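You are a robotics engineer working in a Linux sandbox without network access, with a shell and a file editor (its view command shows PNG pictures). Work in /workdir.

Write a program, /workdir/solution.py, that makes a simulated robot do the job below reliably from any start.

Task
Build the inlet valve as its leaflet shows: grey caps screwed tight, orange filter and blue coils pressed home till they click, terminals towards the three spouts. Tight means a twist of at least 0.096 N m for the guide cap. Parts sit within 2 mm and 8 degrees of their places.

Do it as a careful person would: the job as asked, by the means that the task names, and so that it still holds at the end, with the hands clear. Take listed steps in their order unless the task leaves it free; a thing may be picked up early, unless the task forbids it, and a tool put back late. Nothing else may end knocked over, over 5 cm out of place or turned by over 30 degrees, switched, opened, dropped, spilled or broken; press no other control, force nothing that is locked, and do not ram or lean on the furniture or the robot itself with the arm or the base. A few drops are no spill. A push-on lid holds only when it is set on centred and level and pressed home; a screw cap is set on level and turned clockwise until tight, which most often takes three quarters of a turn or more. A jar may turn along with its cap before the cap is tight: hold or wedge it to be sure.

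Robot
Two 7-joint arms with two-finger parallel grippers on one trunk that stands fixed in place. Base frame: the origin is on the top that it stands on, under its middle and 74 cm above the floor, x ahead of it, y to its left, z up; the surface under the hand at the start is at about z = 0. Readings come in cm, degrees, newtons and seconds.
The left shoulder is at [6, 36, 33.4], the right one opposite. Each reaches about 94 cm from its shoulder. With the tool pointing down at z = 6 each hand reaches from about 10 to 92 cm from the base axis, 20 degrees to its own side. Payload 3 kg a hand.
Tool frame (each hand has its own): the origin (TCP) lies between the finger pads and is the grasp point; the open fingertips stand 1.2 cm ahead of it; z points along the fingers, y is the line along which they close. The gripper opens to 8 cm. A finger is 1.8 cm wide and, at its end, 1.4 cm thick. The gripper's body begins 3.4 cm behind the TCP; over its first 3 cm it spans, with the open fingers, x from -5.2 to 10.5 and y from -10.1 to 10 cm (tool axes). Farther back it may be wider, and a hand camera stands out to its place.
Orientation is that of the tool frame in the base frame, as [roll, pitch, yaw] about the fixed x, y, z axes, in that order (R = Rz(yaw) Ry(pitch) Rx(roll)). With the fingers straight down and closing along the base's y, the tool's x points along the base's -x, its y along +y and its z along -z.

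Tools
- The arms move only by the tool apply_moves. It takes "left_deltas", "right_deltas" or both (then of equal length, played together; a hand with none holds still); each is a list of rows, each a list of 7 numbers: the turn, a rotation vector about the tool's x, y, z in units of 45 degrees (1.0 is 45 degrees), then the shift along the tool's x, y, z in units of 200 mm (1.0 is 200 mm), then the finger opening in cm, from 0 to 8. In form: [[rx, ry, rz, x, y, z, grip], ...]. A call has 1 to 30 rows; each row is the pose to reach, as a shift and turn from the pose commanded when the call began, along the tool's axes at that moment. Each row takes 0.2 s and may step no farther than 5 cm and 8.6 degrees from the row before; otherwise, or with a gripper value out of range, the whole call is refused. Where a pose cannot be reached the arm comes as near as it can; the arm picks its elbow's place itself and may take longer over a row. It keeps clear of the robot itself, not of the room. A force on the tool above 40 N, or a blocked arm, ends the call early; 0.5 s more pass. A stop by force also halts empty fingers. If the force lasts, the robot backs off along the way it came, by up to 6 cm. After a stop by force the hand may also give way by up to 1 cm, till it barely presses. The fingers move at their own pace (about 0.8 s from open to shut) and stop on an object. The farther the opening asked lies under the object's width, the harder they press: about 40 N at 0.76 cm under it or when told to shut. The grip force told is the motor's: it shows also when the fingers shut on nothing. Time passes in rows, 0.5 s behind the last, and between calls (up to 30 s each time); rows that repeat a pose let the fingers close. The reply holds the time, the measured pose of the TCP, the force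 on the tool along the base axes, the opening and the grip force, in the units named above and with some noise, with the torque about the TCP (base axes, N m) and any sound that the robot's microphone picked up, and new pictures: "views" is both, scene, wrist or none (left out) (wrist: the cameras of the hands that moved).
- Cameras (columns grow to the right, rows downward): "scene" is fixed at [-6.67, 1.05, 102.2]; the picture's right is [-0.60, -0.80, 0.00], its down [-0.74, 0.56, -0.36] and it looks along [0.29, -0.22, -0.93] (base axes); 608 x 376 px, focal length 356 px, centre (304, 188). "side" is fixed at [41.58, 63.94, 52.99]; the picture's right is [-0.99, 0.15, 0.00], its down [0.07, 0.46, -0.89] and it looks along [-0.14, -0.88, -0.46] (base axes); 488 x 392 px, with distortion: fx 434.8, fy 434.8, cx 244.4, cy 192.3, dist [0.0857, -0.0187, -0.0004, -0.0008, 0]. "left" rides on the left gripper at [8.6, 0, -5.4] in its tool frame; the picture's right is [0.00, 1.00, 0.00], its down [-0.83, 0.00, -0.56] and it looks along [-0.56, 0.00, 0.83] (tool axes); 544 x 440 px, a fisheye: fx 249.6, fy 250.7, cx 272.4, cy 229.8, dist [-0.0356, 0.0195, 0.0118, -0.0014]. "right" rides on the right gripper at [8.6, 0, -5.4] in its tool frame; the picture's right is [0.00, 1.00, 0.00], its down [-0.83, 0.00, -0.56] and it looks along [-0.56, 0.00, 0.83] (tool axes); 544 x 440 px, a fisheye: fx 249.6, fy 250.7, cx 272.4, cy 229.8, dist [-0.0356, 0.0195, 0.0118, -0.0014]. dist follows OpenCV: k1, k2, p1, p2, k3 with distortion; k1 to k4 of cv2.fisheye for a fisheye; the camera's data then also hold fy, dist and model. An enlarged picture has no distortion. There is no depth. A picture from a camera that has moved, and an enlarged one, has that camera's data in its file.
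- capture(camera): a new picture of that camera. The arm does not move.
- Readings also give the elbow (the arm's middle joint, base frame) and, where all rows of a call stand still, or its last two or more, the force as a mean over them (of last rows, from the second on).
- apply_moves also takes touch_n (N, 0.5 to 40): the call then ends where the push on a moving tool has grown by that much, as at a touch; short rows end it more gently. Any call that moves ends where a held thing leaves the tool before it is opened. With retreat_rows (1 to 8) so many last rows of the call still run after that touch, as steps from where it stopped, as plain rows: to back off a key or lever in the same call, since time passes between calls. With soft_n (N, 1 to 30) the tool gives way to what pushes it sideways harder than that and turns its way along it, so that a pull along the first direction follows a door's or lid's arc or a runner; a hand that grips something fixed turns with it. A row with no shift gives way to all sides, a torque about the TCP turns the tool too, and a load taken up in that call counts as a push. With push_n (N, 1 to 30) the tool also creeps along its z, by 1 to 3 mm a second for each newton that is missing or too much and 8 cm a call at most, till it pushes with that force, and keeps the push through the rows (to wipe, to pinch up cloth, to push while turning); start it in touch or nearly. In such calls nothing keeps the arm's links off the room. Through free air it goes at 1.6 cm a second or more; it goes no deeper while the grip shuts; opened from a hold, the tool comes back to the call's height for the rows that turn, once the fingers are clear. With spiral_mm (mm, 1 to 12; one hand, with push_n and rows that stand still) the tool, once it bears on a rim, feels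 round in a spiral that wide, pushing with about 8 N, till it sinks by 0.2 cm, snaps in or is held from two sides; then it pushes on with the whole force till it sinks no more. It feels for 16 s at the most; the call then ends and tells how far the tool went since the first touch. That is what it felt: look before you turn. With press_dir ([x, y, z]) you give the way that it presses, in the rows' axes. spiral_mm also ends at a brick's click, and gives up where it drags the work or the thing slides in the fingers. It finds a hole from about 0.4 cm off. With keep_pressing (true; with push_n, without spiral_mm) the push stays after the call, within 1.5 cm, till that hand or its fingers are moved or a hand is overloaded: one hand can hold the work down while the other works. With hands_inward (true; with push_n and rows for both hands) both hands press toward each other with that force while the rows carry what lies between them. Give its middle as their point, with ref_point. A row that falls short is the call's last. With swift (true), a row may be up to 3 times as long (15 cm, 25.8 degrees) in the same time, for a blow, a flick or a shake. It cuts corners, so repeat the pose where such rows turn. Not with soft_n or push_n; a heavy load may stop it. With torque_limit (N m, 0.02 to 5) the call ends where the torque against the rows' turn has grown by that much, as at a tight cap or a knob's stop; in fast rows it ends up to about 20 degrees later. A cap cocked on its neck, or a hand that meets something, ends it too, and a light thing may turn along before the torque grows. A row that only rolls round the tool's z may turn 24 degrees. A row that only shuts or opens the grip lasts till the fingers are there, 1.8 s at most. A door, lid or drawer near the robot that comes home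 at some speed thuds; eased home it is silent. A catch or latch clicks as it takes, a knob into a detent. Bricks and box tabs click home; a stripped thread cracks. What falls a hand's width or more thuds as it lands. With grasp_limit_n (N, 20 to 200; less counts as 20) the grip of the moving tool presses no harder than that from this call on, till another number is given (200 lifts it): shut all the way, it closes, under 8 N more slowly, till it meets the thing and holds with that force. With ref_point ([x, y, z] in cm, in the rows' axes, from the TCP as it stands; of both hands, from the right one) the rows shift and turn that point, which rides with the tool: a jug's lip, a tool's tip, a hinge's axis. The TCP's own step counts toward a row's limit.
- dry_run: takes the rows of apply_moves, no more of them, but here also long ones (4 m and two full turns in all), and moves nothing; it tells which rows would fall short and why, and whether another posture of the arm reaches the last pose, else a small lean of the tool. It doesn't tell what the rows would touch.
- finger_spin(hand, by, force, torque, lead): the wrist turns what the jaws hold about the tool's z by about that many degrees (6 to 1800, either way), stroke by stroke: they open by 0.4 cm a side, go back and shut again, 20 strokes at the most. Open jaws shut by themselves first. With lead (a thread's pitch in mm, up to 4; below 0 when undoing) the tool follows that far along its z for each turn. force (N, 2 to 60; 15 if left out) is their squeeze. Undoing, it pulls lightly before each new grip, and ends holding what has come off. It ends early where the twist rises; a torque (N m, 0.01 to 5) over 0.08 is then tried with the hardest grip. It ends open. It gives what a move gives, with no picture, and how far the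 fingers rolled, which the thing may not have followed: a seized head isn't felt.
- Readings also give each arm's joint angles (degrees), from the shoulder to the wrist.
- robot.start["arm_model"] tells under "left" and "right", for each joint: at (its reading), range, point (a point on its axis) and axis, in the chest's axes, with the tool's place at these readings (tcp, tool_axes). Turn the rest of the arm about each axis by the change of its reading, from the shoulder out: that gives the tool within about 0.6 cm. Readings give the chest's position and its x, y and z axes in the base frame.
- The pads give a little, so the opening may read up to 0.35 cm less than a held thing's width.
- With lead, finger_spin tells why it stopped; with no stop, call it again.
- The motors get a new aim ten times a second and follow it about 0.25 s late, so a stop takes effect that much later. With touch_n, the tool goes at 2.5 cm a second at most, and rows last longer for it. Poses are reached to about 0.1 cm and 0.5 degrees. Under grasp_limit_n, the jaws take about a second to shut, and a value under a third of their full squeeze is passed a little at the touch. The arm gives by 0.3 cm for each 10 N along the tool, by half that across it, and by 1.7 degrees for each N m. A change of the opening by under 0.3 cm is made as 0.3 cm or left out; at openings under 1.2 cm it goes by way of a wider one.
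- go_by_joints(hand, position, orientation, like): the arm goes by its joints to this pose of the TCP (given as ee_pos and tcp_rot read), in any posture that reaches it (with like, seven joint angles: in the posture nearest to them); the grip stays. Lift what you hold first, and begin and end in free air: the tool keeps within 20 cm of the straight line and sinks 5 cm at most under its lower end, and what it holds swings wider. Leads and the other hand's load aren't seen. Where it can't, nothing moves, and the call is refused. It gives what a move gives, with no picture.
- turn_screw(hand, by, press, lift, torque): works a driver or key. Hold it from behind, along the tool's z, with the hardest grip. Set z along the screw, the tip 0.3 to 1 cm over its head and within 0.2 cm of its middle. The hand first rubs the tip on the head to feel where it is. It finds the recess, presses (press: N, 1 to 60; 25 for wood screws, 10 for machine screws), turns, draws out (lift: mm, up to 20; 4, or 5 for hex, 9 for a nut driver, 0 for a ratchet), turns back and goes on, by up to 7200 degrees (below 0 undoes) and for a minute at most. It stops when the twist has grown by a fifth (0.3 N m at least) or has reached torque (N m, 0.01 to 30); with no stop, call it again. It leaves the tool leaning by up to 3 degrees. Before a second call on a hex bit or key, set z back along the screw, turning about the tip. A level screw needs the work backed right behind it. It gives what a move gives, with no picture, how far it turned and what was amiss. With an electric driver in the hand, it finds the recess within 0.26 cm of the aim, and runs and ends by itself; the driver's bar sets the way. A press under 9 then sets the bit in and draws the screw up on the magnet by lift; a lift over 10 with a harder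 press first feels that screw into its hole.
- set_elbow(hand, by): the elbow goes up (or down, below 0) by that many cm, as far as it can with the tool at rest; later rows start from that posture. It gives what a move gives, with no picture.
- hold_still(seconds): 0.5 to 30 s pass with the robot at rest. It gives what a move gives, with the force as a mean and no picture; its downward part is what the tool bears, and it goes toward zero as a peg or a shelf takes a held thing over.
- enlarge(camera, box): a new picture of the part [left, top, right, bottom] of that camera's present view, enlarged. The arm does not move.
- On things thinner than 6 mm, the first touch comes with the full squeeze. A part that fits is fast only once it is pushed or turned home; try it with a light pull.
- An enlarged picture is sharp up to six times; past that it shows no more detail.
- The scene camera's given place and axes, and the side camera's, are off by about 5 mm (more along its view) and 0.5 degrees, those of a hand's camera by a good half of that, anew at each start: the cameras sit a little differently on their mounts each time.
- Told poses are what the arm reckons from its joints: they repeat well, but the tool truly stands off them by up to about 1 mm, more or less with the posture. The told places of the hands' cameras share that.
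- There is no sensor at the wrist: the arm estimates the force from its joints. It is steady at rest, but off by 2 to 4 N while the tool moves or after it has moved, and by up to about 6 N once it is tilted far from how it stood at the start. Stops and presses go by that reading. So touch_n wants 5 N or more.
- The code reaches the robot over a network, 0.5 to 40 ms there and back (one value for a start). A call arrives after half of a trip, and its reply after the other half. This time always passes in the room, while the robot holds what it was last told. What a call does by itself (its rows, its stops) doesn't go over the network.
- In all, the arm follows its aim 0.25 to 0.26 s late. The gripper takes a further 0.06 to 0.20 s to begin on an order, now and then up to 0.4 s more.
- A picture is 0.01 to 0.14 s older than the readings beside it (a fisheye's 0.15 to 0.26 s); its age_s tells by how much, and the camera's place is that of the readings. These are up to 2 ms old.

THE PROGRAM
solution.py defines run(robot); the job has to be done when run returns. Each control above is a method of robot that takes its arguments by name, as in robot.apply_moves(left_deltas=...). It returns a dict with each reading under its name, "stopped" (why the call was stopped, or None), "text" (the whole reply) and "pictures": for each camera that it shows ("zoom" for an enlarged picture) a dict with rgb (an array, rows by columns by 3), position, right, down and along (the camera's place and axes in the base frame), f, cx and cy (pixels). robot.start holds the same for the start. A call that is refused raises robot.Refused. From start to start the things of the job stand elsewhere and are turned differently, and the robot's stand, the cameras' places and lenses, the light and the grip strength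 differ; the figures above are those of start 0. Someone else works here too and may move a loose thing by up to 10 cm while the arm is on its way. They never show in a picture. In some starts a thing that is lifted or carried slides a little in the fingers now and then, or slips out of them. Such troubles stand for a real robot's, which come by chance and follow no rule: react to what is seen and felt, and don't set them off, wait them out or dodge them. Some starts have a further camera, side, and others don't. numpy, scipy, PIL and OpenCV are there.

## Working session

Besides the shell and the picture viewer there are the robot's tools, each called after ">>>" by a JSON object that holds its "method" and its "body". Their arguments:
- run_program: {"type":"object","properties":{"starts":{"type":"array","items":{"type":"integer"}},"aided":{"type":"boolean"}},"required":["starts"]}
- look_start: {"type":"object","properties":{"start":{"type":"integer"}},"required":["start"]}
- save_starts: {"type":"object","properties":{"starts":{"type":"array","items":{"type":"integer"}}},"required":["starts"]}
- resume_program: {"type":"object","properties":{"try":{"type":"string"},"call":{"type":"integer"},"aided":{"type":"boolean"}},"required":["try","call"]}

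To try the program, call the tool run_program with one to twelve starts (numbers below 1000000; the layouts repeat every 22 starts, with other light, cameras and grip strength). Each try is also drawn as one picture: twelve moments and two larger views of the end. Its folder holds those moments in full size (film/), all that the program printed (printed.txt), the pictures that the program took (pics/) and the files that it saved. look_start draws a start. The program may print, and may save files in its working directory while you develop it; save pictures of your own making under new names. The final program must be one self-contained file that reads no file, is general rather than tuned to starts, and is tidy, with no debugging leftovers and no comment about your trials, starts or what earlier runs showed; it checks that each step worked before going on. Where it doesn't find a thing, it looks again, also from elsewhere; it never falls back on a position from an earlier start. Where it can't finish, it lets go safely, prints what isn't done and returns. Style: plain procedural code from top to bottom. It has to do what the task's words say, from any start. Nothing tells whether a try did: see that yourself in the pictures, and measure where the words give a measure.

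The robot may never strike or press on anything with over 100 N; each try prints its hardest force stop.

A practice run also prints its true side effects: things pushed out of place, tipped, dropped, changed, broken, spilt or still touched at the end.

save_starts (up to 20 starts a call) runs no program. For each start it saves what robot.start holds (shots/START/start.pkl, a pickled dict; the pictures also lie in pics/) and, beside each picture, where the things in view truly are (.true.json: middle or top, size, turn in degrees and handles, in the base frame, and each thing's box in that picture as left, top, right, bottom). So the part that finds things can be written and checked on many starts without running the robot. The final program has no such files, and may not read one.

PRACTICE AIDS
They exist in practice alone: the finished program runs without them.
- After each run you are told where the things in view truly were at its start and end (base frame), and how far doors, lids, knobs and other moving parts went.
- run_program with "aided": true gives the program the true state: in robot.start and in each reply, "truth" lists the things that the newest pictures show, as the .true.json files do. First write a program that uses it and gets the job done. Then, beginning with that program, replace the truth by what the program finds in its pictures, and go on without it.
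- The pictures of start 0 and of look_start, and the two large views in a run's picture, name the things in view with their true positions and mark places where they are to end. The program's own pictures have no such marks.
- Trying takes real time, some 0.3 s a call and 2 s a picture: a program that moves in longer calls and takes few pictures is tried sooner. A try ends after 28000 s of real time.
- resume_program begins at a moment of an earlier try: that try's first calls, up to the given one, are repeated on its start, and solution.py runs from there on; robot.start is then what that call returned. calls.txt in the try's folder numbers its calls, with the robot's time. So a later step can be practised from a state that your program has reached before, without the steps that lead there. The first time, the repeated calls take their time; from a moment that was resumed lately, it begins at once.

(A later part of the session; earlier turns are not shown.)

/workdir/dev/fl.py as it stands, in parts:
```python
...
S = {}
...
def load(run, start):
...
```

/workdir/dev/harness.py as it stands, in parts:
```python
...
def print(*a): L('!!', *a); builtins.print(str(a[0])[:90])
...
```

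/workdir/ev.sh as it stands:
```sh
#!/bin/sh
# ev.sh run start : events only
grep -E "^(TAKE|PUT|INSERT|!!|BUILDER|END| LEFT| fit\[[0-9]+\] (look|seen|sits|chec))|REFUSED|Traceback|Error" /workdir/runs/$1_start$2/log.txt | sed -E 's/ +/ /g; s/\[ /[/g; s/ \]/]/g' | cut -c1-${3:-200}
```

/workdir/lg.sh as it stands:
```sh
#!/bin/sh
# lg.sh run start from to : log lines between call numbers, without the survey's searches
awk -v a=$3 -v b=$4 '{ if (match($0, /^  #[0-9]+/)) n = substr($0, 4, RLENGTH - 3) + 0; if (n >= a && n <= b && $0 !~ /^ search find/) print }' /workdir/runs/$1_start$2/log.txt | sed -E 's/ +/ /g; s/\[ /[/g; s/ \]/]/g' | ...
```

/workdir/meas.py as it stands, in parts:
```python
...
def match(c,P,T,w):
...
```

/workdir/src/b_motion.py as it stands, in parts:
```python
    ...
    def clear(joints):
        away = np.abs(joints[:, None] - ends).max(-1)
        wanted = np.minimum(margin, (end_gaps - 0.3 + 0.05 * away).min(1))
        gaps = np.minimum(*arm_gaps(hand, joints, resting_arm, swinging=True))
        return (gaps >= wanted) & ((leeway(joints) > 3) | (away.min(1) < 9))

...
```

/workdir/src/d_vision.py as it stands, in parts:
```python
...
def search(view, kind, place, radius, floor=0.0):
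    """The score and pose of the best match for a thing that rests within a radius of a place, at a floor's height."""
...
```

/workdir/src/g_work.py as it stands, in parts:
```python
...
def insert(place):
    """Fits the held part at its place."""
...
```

```bash
cd /workdir; ./lg.sh 027 6 593 640 200 | grep -v "^ fit" | cut -c1-200; grep -B3 "finds no way" runs/027_start6/log.txt | grep -E "TAKE|PUT|INSERT" | cut -c1-120
```

```text
 #594 REFUSED go_by_joints was refused: it found no way there; nothing moved [-121. -14. 110. 150. -150. -28. 68.]
 #595 1120s go r dq 5 [48.58 -25.66 16.92] q[-94 7 97 152 -95 6 65] F[0.0, 1.5, -1.0] op 1.1 37.2
 #596 REFUSED go_by_joints was refused: it found no way there; nothing moved [-121. -14. 110. 150. -150. -28. 68.]
 #597 REFUSED go_by_joints was refused: it found no way there; nothing moved [-110. -5. 106. 151. -123. -12. 67.]
 #598 1122s go r dq 1 [46.25 -27.09 15.59] q[-104 -1 103 152 -109 -5 67] F[-2.5, 0.4, -2.7] op 1.1 36.7
 #599 1123s go r dq 9 [42.74 -29.33 13.93] q[-106 -6 100 153 -115 -12 59] F[-2.4, -2.0, 0.6] op 1.1 36.9
 #600 1124s go r dq 7 [32.91 -36.87 11.97] q[-117 -17 104 151 -144 -29 61] F[-1.2, -2.2, 0.0] op 1.1 37.3
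 #603 1127s ap r n3 [31.09 -43.66 12.01] q[-132 -15 105 152 -148 -28 50] F[-0.9, -1.6, 0.5] op 1.1 37.1
 #604 1128s ap r n2 {'touch_n': 8} [31.13 -43.76 10.72] q[-138 -16 110 153 -143 -26 44] F[-3.2, -1.1, 1.9] op 1.1 37.3
 goal [31.11 -43.74 6.75]
 #607 1132s ap r n1 {'touch_n': 8} [31.12 -43.75 9.94] q[-142 -17 114 153 -140 -25 41] F[-1.3, -1.1, 0.5] op 1.1 36.9
 #608 1138s ap r n29 {'touch_n': 6} [31.09 -43.78 7.39] q[-152 -19 123 154 -132 -22 31] F[-2.3, -1.1, 1.7] op 1.1 37.6 stopped in row 24 (right hand): TOUCH
 #609 1143s ap r n3 {'push_n': 10, 'spiral_mm': 3} [31.04 -43.62 7.05] q[-152 -20 123 154 -130 -22 30] F[-2.6, -2.9, 1.8] op 1.1 37.1 the right tool went since the first touch: [-0.03, 0.07, -0.25] st
 LEFT cap [-0.07 0.12 0.3] True
 #610 1189s fi r {'by': 720, 'force': 20, 'torque': 0.15, 'lead': 2} [31.03 -43.7 6.76] q[-139 -30 109 159 -109 -30 13] F[-2.3, -0.7, 1.3] op 1.91 0.0 fingers rolled: 531.0 strokes: 6 stopped: it turn
 #611 1248s fi r {'by': 720, 'force': 20, 'torque': 0.15, 'lead': 2} [31.17 -43.23 6.81] q[-134 -34 106 160 -106 -33 11] F[-3.4, -2.0, 1.9] op 1.92 0.2 fingers rolled: 720.0 strokes: 6
 #612 1278s fi r {'by': 720, 'force': 20, 'torque': 0.15, 'lead': 2} [29.76 -43.93 6.74] q[-134 -35 103 163 -102 -33 66] F[-16.9, 6.5, 3.4] op 0.72 15.1 stopped: the force on the tool passed its limit
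 #613 1281s ap r n2 [30.68 -46.03 8.77] q[-127 -31 95 161 -111 -27 60] F[-3.0, -6.9, -2.7] op 0.77 0.0
!! the right hand does not get to where it should
 #615 1284s ap r n4 [30.88 -46.03 12.2] q[-117 -31 85 158 -123 -32 73] F[-1.8, -0.3, -1.1] op 0.81 0.0
STEP #615
TAKE cap right at [31.11 -43.74 5.24] hold 0 skew 0 lean -0 fits True cost 6.9 open 2.8 way 2 h12 #615 real 2591
 #616 1286s ap r n1 [30.89 -46.03 12.19] q[-117 -31 85 158 -123 -32 73] F[-1.7, -0.3, -0.9] op 2.79 0.1
 #617 1288s go r dq 0 [46.54 -60.49 30.38] q[-111 -26 71 129 -147 -25 64] F[-2.2, 0.1, -0.7] op 2.79 0.1
 #618 1290s go r dq 3 [31.08 -43.72 11.98] q[-132 -15 105 152 -149 -28 81] F[0.8, -2.7, 1.3] op 2.79 0.2
 #621 1294s ap r n1 [31.15 -43.62 11.99] q[-131 -15 105 152 -148 -28 81] F[-1.6, -1.7, 0.9] op 2.79 0.0
 #622 1295s ap r n3 {'touch_n': 8} [31.18 -43.67 9.65] q[-143 -18 115 153 -140 -25 71] F[-0.7, -1.7, 1.2] op 2.79 0.1
 #623 1297s ap r n3 {'touch_n': 8} [31.17 -43.72 6.69] q[-156 -20 126 154 -129 -21 58] F[-2.0, -1.1, 3.0] op 2.79 0.1
 #624 1298s ap r n1 {'grasp_limit_n': 200} [31.1 -43.62 6.71] q[-156 -20 126 155 -129 -21 58] F[-4.7, 1.2, 2.4] op 1.1 37.5
 #625 1300s ap r n3 [31.08 -43.65 6.88] q[-154 -20 125 155 -130 -21 59] F[-0.9, -1.6, -0.2] op 1.1 37.3 stopped in row 3 (right hand): the force on the tool passed its limit at 40 N (the readings are 
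!! the right hand was stopped in row 3 (right hand): the force on the tool passed its limit at 40 N (the readings are from after the stop); the commanded pose is now the measured one
 #627 1303s ap r n6 [31.08 -43.65 7.04] q[-153 -20 123 155 -130 -22 59] F[-2.8, -3.4, 3.8] op 1.1 37.2 stopped in row 3 (right hand): the force on the tool passed its limit at 49 N (the readings are f
STEP #627
INSERT ('cap', 0.0, -5.2) #627
 #628 1306s go r dq 41 [31.27 -43.4 7.3] q[-151 -20 123 154 -132 -22 56] F[-2.1, -2.8, -0.8] op 1.09 36.6 stopped (right hand): the force on the tool passed its limit at 41 N (the readings are from af
 #629 1307s go r dq 6 [31.3 -43.44 7.3] q[-147 -22 118 156 -125 -24 55] F[5.4, 2.5, 5.5] op 1.09 37.1
!! the right arm was stopped (right hand): the force on the tool passed its limit at 41 N (the readings are from after the stop); the commanded pose is now the measured one
 #631 1310s ap r n5 [31.23 -43.47 7.5] q[-146 -22 117 156 -125 -24 55] F[-2.7, -2.8, -0.3] op 1.08 36.6 stopped in row 3 (right hand): the force on the tool passed its limit at 40 N (the readings are 
STEP #631
INSERT ('cap', 0.0, -5.2) #631
 #632 1312s go r dq 36 [31.22 -43.43 7.51] q[-144 -22 116 156 -126 -23 50] F[-1.6, -3.3, 1.4] op 1.07 36.5 stopped (right hand): the force on the tool passed its limit at 45 N (the readings are from a
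 #633 1313s go r dq 6 [31.24 -43.47 7.5] q[-142 -24 112 157 -119 -26 49] F[-1.6, -0.8, 1.6] op 1.07 37.3
!! the right arm was stopped (right hand): the force on the tool passed its limit at 45 N (the readings are from after the stop); the commanded pose is now the measured one
 #635 1316s ap r n5 [31.19 -43.54 8.08] q[-140 -24 110 157 -121 -27 50] F[-3.5, -2.5, 26.4] op 1.07 37.0 stopped in row 3 (right hand): the force on the tool passed its limit at 52 N (the readings are
PUT cap at [45. -22. 0.] lean 0 tilt 0 cost 4.5 goal z 3.80 #635
 #636 REFUSED go_by_joints was refused: it found no way there; nothing moved [-74. 21. 88. 151. -40. 35. 48.]
 #637 REFUSED go_by_joints was refused: it found no way there; nothing moved [-107. -1. 99. 154. -80. 4. 49.]
 #638 1318s go r dq 20 [31.22 -43.5 8.08] q[-138 -24 108 157 -120 -26 50] F[-3.5, -1.7, 1.9] op 1.05 36.9 stopped (right hand): the force on the tool passed its limit at 45 N (the readings are from af
 #639 1319s go r dq 4 [31.22 -43.51 8.09] q[-138 -26 107 158 -117 -29 47] F[-3.5, 0.2, 2.2] op 1.05 37.2
!! the right arm was stopped (right hand): the force on the tool passed its limit at 45 N (the readings are from after the stop); the commanded pose is now the measured one
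!! Not fitted: cap, coil, coil, coil
END 1319s real 2664
```

```bash
cd /workdir; grep -h " fi [lr] " runs/027_start*/log.txt | sed -E "s/ +/ /g; s/\{[^}]*\}//" | cut -c1-330; cat > /tmp/a.py <<'EOF'
import sys; sys.path.insert(0,'/workdir/dev')
from fl import *
th,b=pickle.load(open('/workdir/runs/027_start6/stock.pkl','rb'))
S['things'][:]=th; S['bench'].update(b); S['now'].update({'left_joint angles':S['PARKED'],'right_joint angles':S['PARKED']}); S['draw_map']([])
for y in (-43.7,):
  for z in (7,):
    goal=S['pose']((31,y,z))@S['pointing_down'](90)
    J=S['postures']('right',goal)
    a,h=S['arm_gaps']('right',J,S['PARKED'],False)
    ag=np.linalg.svd(S['jacobians']('right',*S['link_frames']('right',J)),compute_uv=False)[:,-1]
    el=S['link_frames']('right',J)[1][:,3]
    for j,x,g,e in list(zip(J,a,ag,el))[::2]: print(j.round().astype(int),f"gap {x:.1f} lee {S['leeway'](j):.0f} ag {g:.1f}",e.round())
EOF
python /tmp/a.py
```

```text
 #346 673s fi l  [ 26.01 -18.57 6.75] q[ 53 31 16 120 -16 31 -39] F[1.0, -0.1, -1.1] op 1.89 0.1 fingers rolled: 581.0 strokes: 6 stopped: the twist at the wrist rose to the torque asked for
 #408 814s fi l  [ 26. -13.32 6.71] q[ 14 40 51 127 -57 39 -78] F[0.2, 2.0, -0.8] op 1.89 0.1 fingers rolled: 526.0 strokes: 5 stopped: the twist at the wrist rose to the torque asked for
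 #485 1013s fi l  [ 25.94 -23.5 6.79] q[ 25 52 50 106 -53 49 -167] F[0.1, 0.5, 0.1] op 1.9 0.0 fingers rolled: 720.0 strokes: 5
 #486 1073s fi l  [ 26.04 -23.64 6.79] q[ 50 39 22 108 -23 38 -9] F[0.8, -0.2, 0.8] op 1.88 0.0 fingers rolled: 424.0 strokes: 7 stopped: the twist at the wrist rose to the torque asked for
 #356 670s fi l  [ 31.04 -23.47 6.58] q[ 32 47 38 104 -39 43 -30] F[-0.5, -0.5, -0.7] op 1.92 0.0 fingers rolled: 574.0 strokes: 6 stopped: the twist at the wrist rose to the torque asked for
 #422 817s fi l  [ 31.03 -18.2 6.73] q[ 15 50 53 112 -56 48 -157] F[-2.0, -1.4, 0.4] op 1.89 0.0 fingers rolled: 521.0 strokes: 5 stopped: the twist at the wrist rose to the torque asked for
 #383 707s fi l  [ 31.12 -23.5 6.99] q[ 35 45 35 104 -43 43 -115] F[-0.4, 0.5, -0.4] op 1.93 0.1 fingers rolled: 720.0 strokes: 5
 #384 772s fi l  [ 31.05 -23.58 7.18] q[ 55 38 13 107 -18 34 16] F[0.7, 1.3, -0.1] op 1.89 0.1 fingers rolled: 561.0 strokes: 7 stopped: the twist at the wrist rose to the torque asked for
 #457 945s fi l  [ 31.05 -18.26 7.16] q[ 15 50 53 112 -55 48 -172] F[1.4, 0.7, 0.1] op 1.93 0.1 fingers rolled: 720.0 strokes: 5
 #458 999s fi l  [ 31.07 -18.34 7.3 ] q[ 17 47 50 112 -52 46 -173] F[-0.4, 0.7, 0.0] op 1.93 0.1 fingers rolled: 720.0 strokes: 5
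 #459 1054s fi l  [ 31.07 -18.22 7.39] q[ 16 48 51 113 -52 47 -174] F[0.1, 1.2, 0.2] op 1.89 0.0 fingers rolled: 720.0 strokes: 5
 #536 1228s fi l  [ 30.99 -28.63 6.61] q[ 36 56 42 89 -44 53 -127] F[1.6, 0.5, -0.6] op 1.89 0.0 fingers rolled: 557.0 strokes: 5 stopped: the twist at the wrist rose to the torque asked for
 #491 801s fi r  [ 31.05 -38.43 7.06] q[-129 -30 108 160 -108 -33 2] F[-1.0, -2.8, 0.8] op 1.92 0.0 fingers rolled: 720.0 strokes: 6
 #492 864s fi r  [ 31.06 -38.48 7.25] q[-150 -16 131 155 -136 -20 -139] F[-1.1, 0.3, 0.5] op 1.89 0.1 fingers rolled: 550.0 strokes: 8 stopped: the twist at the wrist rose to the torque asked for
 #550 1044s fi r  [ 31.04 -33.23 6.61] q[ 125 -33 -105 162 103 -32 10] F[-1.8, -2.3, 1.0] op 1.89 0.1 fingers rolled: 540.0 strokes: 6 stopped: the twist at the wrist rose to the torque asked for
 #610 1189s fi r  [ 31.03 -43.7 6.76] q[-139 -30 109 159 -109 -30 13] F[-2.3, -0.7, 1.3] op 1.91 0.0 fingers rolled: 531.0 strokes: 6 stopped: it turns too hard, or the strokes slip, at about 0.14 N m
 #611 1248s fi r  [ 31.17 -43.23 6.81] q[-134 -34 106 160 -106 -33 11] F[-3.4, -2.0, 1.9] op 1.92 0.2 fingers rolled: 720.0 strokes: 6
 #612 1278s fi r  [ 29.76 -43.93 6.74] q[-134 -35 103 163 -102 -33 66] F[-16.9, 6.5, 3.4] op 0.72 15.1 stopped: the force on the tool passed its limit at 96 N (the readings are from after the stop) fingers rolled: 272.0 strokes: 4
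[  42   31  -73  159 -108  -31 -187] gap 2.6 lee 2 ag 4.6 [ 25. -30.  59.]
[  34   23  -65  157 -119  -24 -177] gap 4.9 lee 9 ag 4.3 [ 23. -33.  61.]
[  27   20  -56  155 -129  -21 -167] gap 7.4 lee 12 ag 4.0 [ 23. -35.  62.]
[  19   18  -48  153 -138  -20 -157] gap 9.5 lee 13 ag 3.8 [ 22. -37.  62.]
[  12   16  -38  151 -147  -19 -147] gap 9.5 lee 14 ag 3.7 [ 22. -38.  62.]
[   5   15  -29  150 -155  -18 -137] gap 9.5 lee 9 ag 3.7 [ 22. -39.  62.]
[  -2   15  -19  149 -164  -17 -127] gap 9.5 lee 0 ag 3.7 [ 21. -39.  62.]
[-36  15  24 150 159 -18 -82] gap 9.5 lee 5 ag 3.7 [ 21. -42.  62.]
[-43  16  34 151 151 -18 -72] gap 9.5 lee 13 ag 3.7 [ 20. -43.  62.]
[-50  17  43 152 142 -19 -62] gap 9.5 lee 14 ag 3.8 [ 20. -44.  62.]
[-58  19  52 154 133 -20 -52] gap 9.5 lee 13 ag 3.9 [ 20. -45.  62.]
[-65  21  61 156 124 -23 -42] gap 9.5 lee 10 ag 4.1 [ 19. -47.  61.]
[-72  26  69 158 114 -27 -32] gap 9.5 lee 6 ag 4.4 [ 18. -50.  60.]
[105  90 -75 172 105  88  23] gap -3.0 lee 2 ag 8.1 [ 5. -3. 31.]
[-142  -26  111  158 -114  -27 -182] gap 9.5 lee 6 ag 4.4 [ 24. -32.  60.]
[-150  -21  119  156 -124  -23 -172] gap 9.5 lee 10 ag 4.1 [ 23. -34.  61.]
[-157  -19  128  154 -134  -20 -162] gap 9.5 lee 7 ag 3.9 [ 22. -36.  62.]
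[ 148  -15 -160  149  163  -17  -87] gap 9.5 lee 1 ag 3.7 [ 21. -42.  62.]
[ 141  -15 -151  150  155  -18  -77] gap 9.5 lee 9 ag 3.7 [ 20. -43.  62.]
[ 133  -16 -141  152  147  -19  -67] gap 9.5 lee 14 ag 3.7 [ 20. -43.  62.]
[ 126  -18 -132  153  138  -20  -57] gap 9.5 lee 13 ag 3.8 [ 20. -44.  62.]
[ 119  -20 -123  155  129  -21  -47] gap 9.5 lee 12 ag 4.0 [ 19. -46.  62.]
[ 112  -24 -115  157  119  -24  -37] gap 9.5 lee 9 ag 4.3 [ 19. -48.  61.]
[ 104  -31 -107  159  108  -31  -27] gap 9.5 lee 2 ag 4.6 [ 18. -52.  59.]
[ 91  20 -85 172  75  21  23] gap 4.9 lee 2 ag 3.6 [ 14. -24.  63.]
[-125   14   87  173  -67   15  118] gap 3.4 lee 1 ag 2.6 [  8. -47.  64.]
[-89 -13  93 173  67  15  28] gap 4.2 lee 1 ag 2.6 [ 14. -28.  64.]
```

```bash
cd /workdir; grep -h "search look_at" runs/02[057]_start*/log.txt | awk '{print $3, $4}' | sort | awk '{a[$1]=a[$1]" "$2} END{for(k in a) print k, a[k]}' | cut -c1-260; grep -n "STEP\|INSERT ('cap" runs/027_start0/log.txt | grep -B1 cap | cut -c1-60;  grep -n "STEP\|INSERT ('cap" runs/027_start6/log.txt | grep -B1 cap | head -6| cut -c1-60; ./ev.sh 027 6 130 | grep -B3 "finds no way" | grep -v "^ fit" | head -30; python - <<'EOF'
import json,glob
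for s in range(22):
    import pickle
    f=glob.glob(f'/workdir/shots/{s}/pics/*scene*.true.json')[0]; t=json.load(open(f)); t=t if isinstance(t,list) else t.get('things',t)
    p=[x['centre'] for x in t if x['name']=='valve plunger']
    print(s,(round(sum(a[0] for a in p)/len(p)+1.5),round(p[0][1]-22.5,1)) if p else None,end='; ')
EOF
```

```text
cap  0.57 0.57 0.57 0.57 0.57 0.57 0.57 0.57 0.58 0.58 0.59 0.65 0.67 0.68 0.69 0.70 0.71 0.72 0.72 0.72 0.73 0.73 0.73 0.74 0.74 0.75 0.75 0.75 0.76 0.76 0.76 0.77 0.77 0.77 0.77 0.77 0.77 0.77 0.77 0.77 0.77 0.77 0.77 0.77 0.78 0.78 0.78 0.78 0.78 0.78 0.79 
plunger  0.63 0.65 0.67 0.69 0.71 0.72 0.72 0.74
filter  0.80 0.86 0.87 0.88 0.88 0.88 0.90 0.91 0.92 0.92 0.93 0.93 0.94
diaphragm  0.26 0.29 0.85 0.95 0.95 0.96 0.96 0.97 0.97 0.97 0.97 0.97 0.97 0.98 0.98 0.98 0.98 0.98 0.98 0.98 0.99 0.99 0.99 0.99 0.99 0.99 0.99 0.99 0.99 0.99 1.00 1.00 1.00 1.00 1.00 1.00 1.00 1.00 1.00 1.00 1.00 1.00 1.00 1.00 1.00 1.00 1.00 1.00 1.00 1.01
coil  0.90 0.91 0.92 0.93 0.94 0.94 0.94 0.95 0.96 0.96 0.97 0.97
337:STEP #335
338:INSERT ('cap', 0.0, 0.0) #335
--
403:STEP #398
404:INSERT ('cap', 0.0, 5.2) #398
--
484:STEP #473
485:INSERT ('cap', 0.0, -5.2) #473
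486:STEP #474
487:INSERT ('cap', 0.0, 0.0) #474
--
552:STEP #536
553:INSERT ('cap', 0.0, 5.2) #536
--
 #294 REFUSED go_by_joints was refused: it found no way there; nothing moved [-76. 56. 99. 166. -72. 60. 28.]
 #295 REFUSED go_by_joints was refused: it found no way there; nothing moved [-76. 57. 105. 164. -82. 42. 36.]
 #296 REFUSED go_by_joints was refused: it found no way there; nothing moved [-76. 57. 108. 163. -87. 33. 40.]
!! the right arm finds no way to the posture planned
--
 #306 REFUSED go_by_joints was refused: it found no way there; nothing moved [-76. 56. 99. 166. -72. 60. 73.]
 #308 REFUSED go_by_joints was refused: it found no way there; nothing moved [-76. 56. 99. 166. -72. 60. 73.]
 #310 REFUSED go_by_joints was refused: it found no way there; nothing moved [-76. 56. 99. 166. -72. 60. 73.]
!! the right arm finds no way to the posture planned
--
 #314 REFUSED go_by_joints was refused: it found no way there; nothing moved [-76. 56. 99. 166. -72. 60. -2.]
 #316 REFUSED go_by_joints was refused: it found no way there; nothing moved [-76. 56. 99. 166. -72. 60. -2.]
 #318 REFUSED go_by_joints was refused: it found no way there; nothing moved [-76. 56. 99. 166. -72. 60. -2.]
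!! the right arm finds no way to the posture planned
--
 #329 REFUSED go_by_joints was refused: it found no way there; nothing moved [-76. 56. 99. 166. -72. 60. -47.]
 #331 REFUSED go_by_joints was refused: it found no way there; nothing moved [-76. 56. 99. 166. -72. 60. -47.]
 #333 REFUSED go_by_joints was refused: it found no way there; nothing moved [-76. 56. 99. 166. -72. 60. -47.]
!! the right arm finds no way to the posture planned
--
 #337 REFUSED go_by_joints was refused: it found no way there; nothing moved [-76. 56. 99. 166. -72. 60. -122.]
 #339 REFUSED go_by_joints was refused: it found no way there; nothing moved [-76. 56. 99. 166. -72. 60. -122.]
 #341 REFUSED go_by_joints was refused: it found no way there; nothing moved [-76. 56. 99. 166. -72. 60. -122.]
!! the right arm finds no way to the posture planned
TAKE plunger right at [29.55 -15.94 1.9] hold 0 skew 0 lean -0 fits True cost 3.6 open 2.3 way 2 h14 #342 real 1397
 #345 REFUSED go_by_joints was refused: it found no way there; nothing moved [-76. 56. 99. 166. -72. 60. -167.]
 #347 REFUSED go_by_joints was refused: it found no way there; nothing moved [-76. 56. 99. 166. -72. 60. -167.]
!! the right arm finds no way to the posture planned
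--
 #361 REFUSED go_by_joints was refused: it found no way there; nothing moved [-76. 56. 99. 166. -72. 60. -77.]
0 (26, -18.5); 1 (31, -43.5); 2 (31, -23.5); 3 (31, -33.5); 4 (31, -23.5); 5 (31, -33.5); 6 (31, -38.5); 7 (31, -43.5); 8 (31, -43.5); 9 (31, -23.5); 10 (31, -43.5); 11 (31, -23.5); 12 (31, -23.5); 13 (31, -23.5); 14 (31, -23.5); 15 (31, -43.5); 16 (31, -43.5); 17 (26, -18.5); 18 (31, -23.5); 19 (31, -23.5); 20 (31, -23.5); 21 (26, -18.5); 
```

```bash
cd /workdir; cat > dev/st.py <<'EOF'
"""load the program's state at a STEP of a run"""
import sys; sys.path.insert(0,'/workdir/dev')
from fl import *
import re, time
def state(run, start, call=None):
    d=f'/workdir/runs/{run}_start{start}/'
    states,lens=pickle.load(open(d+'states.pkl','rb')); call=max(states) if call is None else call
    for k,v in pickle.loads(states[call]).items():
        S[k].clear(); (S[k].extend if isinstance(v,list) else S[k].update)(v)
    q={h:S['PARKED'] for h in S['HANDS']}
    for l in open(d+'log.txt'):
        m=re.match(r'  #(\d+) \d+s \w\w ([lr]) .*? q\[([^]]*)\]',l)
        if m and int(m[1])<=call: q['left' if m[2]=='l' else 'right']=np.array(m[3].split(),float)
    S['now'].update({h+'_joint angles':q[h] for h in q}); S['draw_map']([]); S['ease_at'].cache_clear()
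    return sorted(states)
def gaps(hand,q):
    from scipy.spatial.distance import cdist
    B=S['BALLS']; c=S['balls_at'](hand,np.array(q,float))[0]; o=S['balls_at'](S['other'](hand),S['PARKED'])[0]
    d=cdist(c,o)-B[:,4]-B[:,4][:,None]
    st=S['distances'](S['SHAPES']['stand'],c[8:])-B[8:,4:5]
    pole=S['CAMERA_POLE']; v=pole[1]-pole[0]; a=np.clip((c-pole[0])@v/(v@v),0,1); dp=np.linalg.norm(c-pole[0]-a[:,None]*v,axis=1)-B[:,4]
    f,s=S['BALL_PAIRS']; own=np.linalg.norm(c[f]-c[s],axis=1)-B[f,4]-B[s,4]; k=own.argmin()
    return f"tool {S['tool_at'](hand,np.array(q,float))[:3,3].round()} other {d.min():.1f} trunk {st[:,0].min():.1f} bases {st[:,1:].min():.1f} pole {dp.min():.1f} own {own.min():.1f} ({f[k]},{s[k]}) lee {S['leeway'](np.array(q,float)):.0f}"
EOF
cat > /tmp/a.py <<'EOF'
import sys; sys.path.insert(0,'/workdir/dev')
from st import *
seen=set()
for d in sorted(glob.glob('/workdir/runs/027_start*')):
    lines=open(d+'/log.txt').read().split('\n'); last={}
    for i,l in enumerate(lines):
        m=re.match(r'  #(\d+) \d+s \w\w ([lr]) .*? q\[([^]]*)\]',l)
        if m: hand='left' if m[2]=='l' else 'right'; cur=np.array(m[3].split(),float)
        m=re.search(r'#(\d+) REFUSED.*\[([^]]*)\]',l)
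        if m:
            q=np.array(m[2].split(),float)
            if np.abs(q-cur).max()<25 and tuple(q[:6]) not in seen:
                seen.add(tuple(q[:6])); print(d[-6:],m[1],hand,q.astype(int),gaps(hand,q),'| from',gaps(hand,cur)[20:])
EOF
python /tmp/a.py | sed -E 's/ +/ /g'
```

```text
start6 284 right [-76 56 99 166 -72 60 28] tool [ 29. -16. 14.] other 37.0 trunk 16.5 bases 14.8 pole 24.5 own 7.4 (5,22) lee 8 | from ] other 33.5 trunk 15.2 bases 15.5 pole 22.5 own 8.6 (5,22) lee 10
start6 285 right [-73 53 98 165 -61 56 24] tool [ 27. -15. 14.] other 35.2 trunk 15.3 bases 14.7 pole 23.0 own 8.0 (5,22) lee 9 | from ] other 33.5 trunk 15.2 bases 15.5 pole 22.5 own 8.6 (5,22) lee 10
start6 289 right [-72 74 110 166 -72 59 33] tool [27. -7. 24.] other 28.9 trunk 18.5 bases 20.7 pole 22.3 own 7.9 (5,22) lee 8 | from ther 27.2 trunk 26.6 bases 18.5 pole 22.1 own 8.3 (1,19) lee 8
start6 290 right [-70 82 115 166 -72 59 35] tool [26. -5. 30.] other 27.5 trunk 21.6 bases 20.8 pole 22.0 own 8.2 (5,22) lee 8 | from ther 27.2 trunk 26.6 bases 18.5 pole 22.1 own 8.3 (1,19) lee 8
start6 295 right [-76 57 105 164 -82 42 36] tool [33. -8. 21.] other 31.6 trunk 19.9 bases 20.3 pole 25.9 own 8.7 (5,22) lee 10 | from ther 27.4 trunk 24.7 bases 21.8 pole 25.8 own 10.1 (5,22) lee 12
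start6 296 right [-76 57 108 163 -87 33 40] tool [32. -5. 26.] other 29.1 trunk 22.1 bases 20.9 pole 26.1 own 9.3 (5,22) lee 11 | from ther 27.4 trunk 24.7 bases 21.8 pole 25.8 own 10.1 (5,22) lee 12
start6 299 right [-69 59 102 166 -82 3 62] tool [24. 0. 33.] other 23.3 trunk 20.0 bases 18.9 pole 21.5 own 7.5 (5,22) lee 8 | from ther 27.4 trunk 24.7 bases 21.8 pole 25.8 own 10.1 (5,22) lee 12
start6 300 right [-73 58 107 164 -87 14 53] tool [27. -1. 32.] other 25.1 trunk 21.3 bases 20.3 pole 23.7 own 8.8 (5,22) lee 10 | from ther 27.4 trunk 24.7 bases 21.8 pole 25.8 own 10.1 (5,22) lee 12
start6 304 right [-63 74 122 166 -78 27 36] tool [17. 2. 41.] other 21.0 trunk 24.3 bases 23.0 pole 15.5 own 7.9 (1,19) lee 8 | from ther 24.6 trunk 30.4 bases 22.8 pole 13.4 own 7.2 (1,19) lee 7
start6 321 right [-76 68 113 166 -83 87 -21] tool [ 34. -19. 20.] other 37.4 trunk 25.0 bases 17.4 pole 30.8 own 8.0 (1,19) lee 8 | from ] other 41.7 trunk 21.9 bases 18.2 pole 29.6 own 8.9 (5,22) lee 10
start6 322 right [-80 62 110 165 -75 77 -10] tool [ 33. -19. 18.] other 39.8 trunk 22.9 bases 17.1 pole 30.3 own 8.4 (5,22) lee 9 | from ] other 41.7 trunk 21.9 bases 18.2 pole 29.6 own 8.9 (5,22) lee 10
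start6 325 right [-71 45 105 166 -64 59 -32] tool [ 27. -16. 14.] other 35.2 trunk 18.7 bases 13.9 pole 26.3 own 7.6 (5,22) lee 8 | from ] other 30.0 trunk 14.3 bases 13.5 pole 21.6 own 7.9 (5,22) lee 8
start6 354 right [-71 56 106 163 -75 70 -87] tool [ 32. -15. 17.] other 35.1 trunk 22.2 bases 20.7 pole 30.0 own 9.3 (5,22) lee 11 | from ] other 33.4 trunk 23.7 bases 24.7 pole 29.1 own 11.8 (5,22) lee 15
start6 357 right [-65 68 104 165 -64 78 -72] tool [ 23. -14. 17.] other 31.9 trunk 16.3 bases 15.4 pole 24.3 own 8.1 (5,22) lee 9 | from ] other 28.8 trunk 11.8 bases 13.1 pole 18.7 own 5.0 (5,37) lee 9
start6 384 right [-61 0 73 157 129 -10 -84] tool [ 38. -39. 13.] other 47.8 trunk 35.4 bases 15.2 pole 30.8 own 8.7 (5,23) lee 17 | from ] other 41.1 trunk 33.0 bases 18.8 pole 24.3 own 11.5 (5,23) lee 14
start6 415 right [-15 -3 54 152 131 -1 -16] tool [ 41. -18. 15.] other 40.1 trunk 27.4 bases 19.8 pole 26.2 own 13.0 (5,23) lee 22 | from ] other 31.1 trunk 13.4 bases 13.8 pole 21.3 own 13.6 (5,23) lee 10
```

```bash
cd /workdir; cat dev/mock.py; ls dev
```

```text
"""kinematic mock with true perception: python dev/mock.py starts..."""
import sys,time; sys.path.insert(0,'/workdir/dev')
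from lib import *; source(globals())
G=globals()
def prepare(n):
    f=f'/workdir/dev/stock{n}.pkl'
    if not os.path.exists(f):
        r=[s for s in SURVEYS if s.endswith(f'start{n}')][0]; d=load(r); setup(G,d); M=pickle.load(open('/workdir/dev/mounts2.pkl','rb'))
        for h in HANDS:
            now[h+'_joint angles']=PARKED
            if f'{n}{h[0]}' in M: mount[h]=M[f'{n}{h[0]}'][0]
        W=[v for v in d['views'] if v['name']=='wide']; S=[v for v in d['views'] if v['name']=='survey']; t0=time.time()
        find('valve',W); find('rack',W); rack=all_of('rack')[0]; t1=time.time()
        for h in HANDS:
            if f'{n}{h[0]}' in M: things[0]['pose']=M[f'{n}{h[0]}'][1]
        fit([min(S,key=lambda view:norm(pixels(view,middle(rack))-272))],rack,ON_BENCH,widths=(.5,.3,.2,.1))
        things.extend(dict(kind="plunger",pose=rack["pose"]@pose(hole),floor=hole[2]) for hole in RACK_HOLES)
        for k in COUNTS: find(k,S)
        t2=time.time(); clear_map(); draw_map(W)
        T=truth_things(G,d['truth']); e=[min(norm(middle(x)-middle(t)) for t in things if t['kind']==x['kind']) for x in T]
        print(n,len(things),f'{t1-t0:.0f}+{t2-t1:.0f}s',np.round(e,1),bench['side wall'],bench['far wall'])
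        pickle.dump((things,bench),open(f,'wb'))
    a,b=pickle.load(open(f,'rb')); things[:]=a; bench.clear(); bench.update(b); fitting_costs.clear(); ease_at.cache_clear()
    if 'real' not in bench:
        H=bench['heights']; D=ndimage.distance_transform_edt(H>0); g=map_grid(1); ry=all_of('rack')[0]['pose'][1,3]
        H=np.where(g[...,1]>ry+6,np.minimum(H,5+1.8*D),np.minimum(H,1+3.5*D)); bench["distance"]=ndimage.distance_transform_edt(H[...,None]<=np.arange(MAP_CELLS[2]))-.5
class R:
    class Refused(Exception): pass
    def put(s,hand,q):
        T=tool_at(hand,q); return {hand+'_joint angles':list(q),hand+'_ee_pos':T[:3,3],hand+'_tcp_rot':Rotation.from_matrix(T[:3,:3]).as_euler('xyz',degrees=True),'stopped':None,hand+'_force':[0,0,0],hand+'_opening':2}
    def apply_moves(s,**k):
        for h in HANDS:
            if h+'_deltas' in k:
                T=tool(h); q=joints_of(h)[None]; assert len(k[h+'_deltas'])<=30
                for r in k[h+'_deltas']: q,e=follow(h,q,T@pose(np.array(r[3:6])*20)@turn(np.array(r[:3]),45))
                if e>.1 or leeway(q)<0: print('[SHORT]',e,q,end='')
                return s.put(h,q[0])
    def go_by_joints(s,hand,position,orientation,like): s.legs+=1; return s.put(hand,np.array(like))
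    def hold_still(s,**k): return {}
def fake():
    G.update(look_at=lambda h,p:None,grips_part=lambda h,w:True,look_at_held=lambda:1,seen_shift=lambda h,p:np.eye(4),tighten=lambda h:True,sits_right=lambda h,p:True)
    t=take; pp=plan_put_down; pg=press_home
    def take2(p):
        lean=np.degrees(np.arcsin(-p['goal'][2,0]))
        print(f"{p['kind'][:3]}{p['hand'][0].upper()}{p['cost']:.0f}"+('' if p['fits'] else f"*({p['hold']},{lean:.0f}"+(f",s{p['skew']}" if p['skew'] else '')+')')+('' if p['way'][-2][2,3]>13 else f"h{p['way'][-2][2,3]:.0f}")+'E'*(len(p['way'])>2)+(f"o{p['opening']-p['width']:.1f}" if p['opening']-p['width']<1.5 else ''),end=' ',flush=True); t(p)
    def pp2():
        a=pp()
        if a: print(f">{np.array(a['spot'][:2]).astype(int)}t{angle_between((a['goal']@held['inside'])[:3,2],Z):.0f}c{a['cost']:.0f}",end=' ')
        return a
    G.update(take=take2,plan_put_down=pp2,press_home=lambda h,g,e,p:glide(h,g),MOST_TROUBLES=0,MOST_STEPS=56)
if __name__=='__main__':
    for n in sys.argv[1:]: prepare(n)
    fake()
    for n in sys.argv[1:]:
        prepare(n); robot=R(); robot.legs=0; held.clear(); usable[:]=HANDS; t0=time.time()
        for h in HANDS: now.update(robot.put(h,PARKED)); asked[h]=8
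        choose_builder(); print('\n#',n,usable[0],things[0]['pose'][:2,3].round(),end=': '); build(); print('| legs',robot.legs,f'{time.time()-t0:.0f}s',sum(bool(part_at(p)) for p in PLACES),[(middle(t)[:2].round(1).tolist(),round(tilt_of(t))) for t in loose('cap')],end='')
collect.py
diag.py
ed.py
fl.py
harness.py
legs.py
lib.py
maps.py
mock.py
mock0.py
mounts.pkl
mounts2.pkl
slides.py
st.py
stock0.pkl
stock1.pkl
stock10.pkl
stock11.pkl
stock12.pkl
stock13.pkl
stock14.pkl
stock15.pkl
stock2.pkl
stock3.pkl
stock4.pkl
stock5.pkl
stock6.pkl
stock7.pkl
stock8.pkl
stock9.pkl
why.py
x1.py
```

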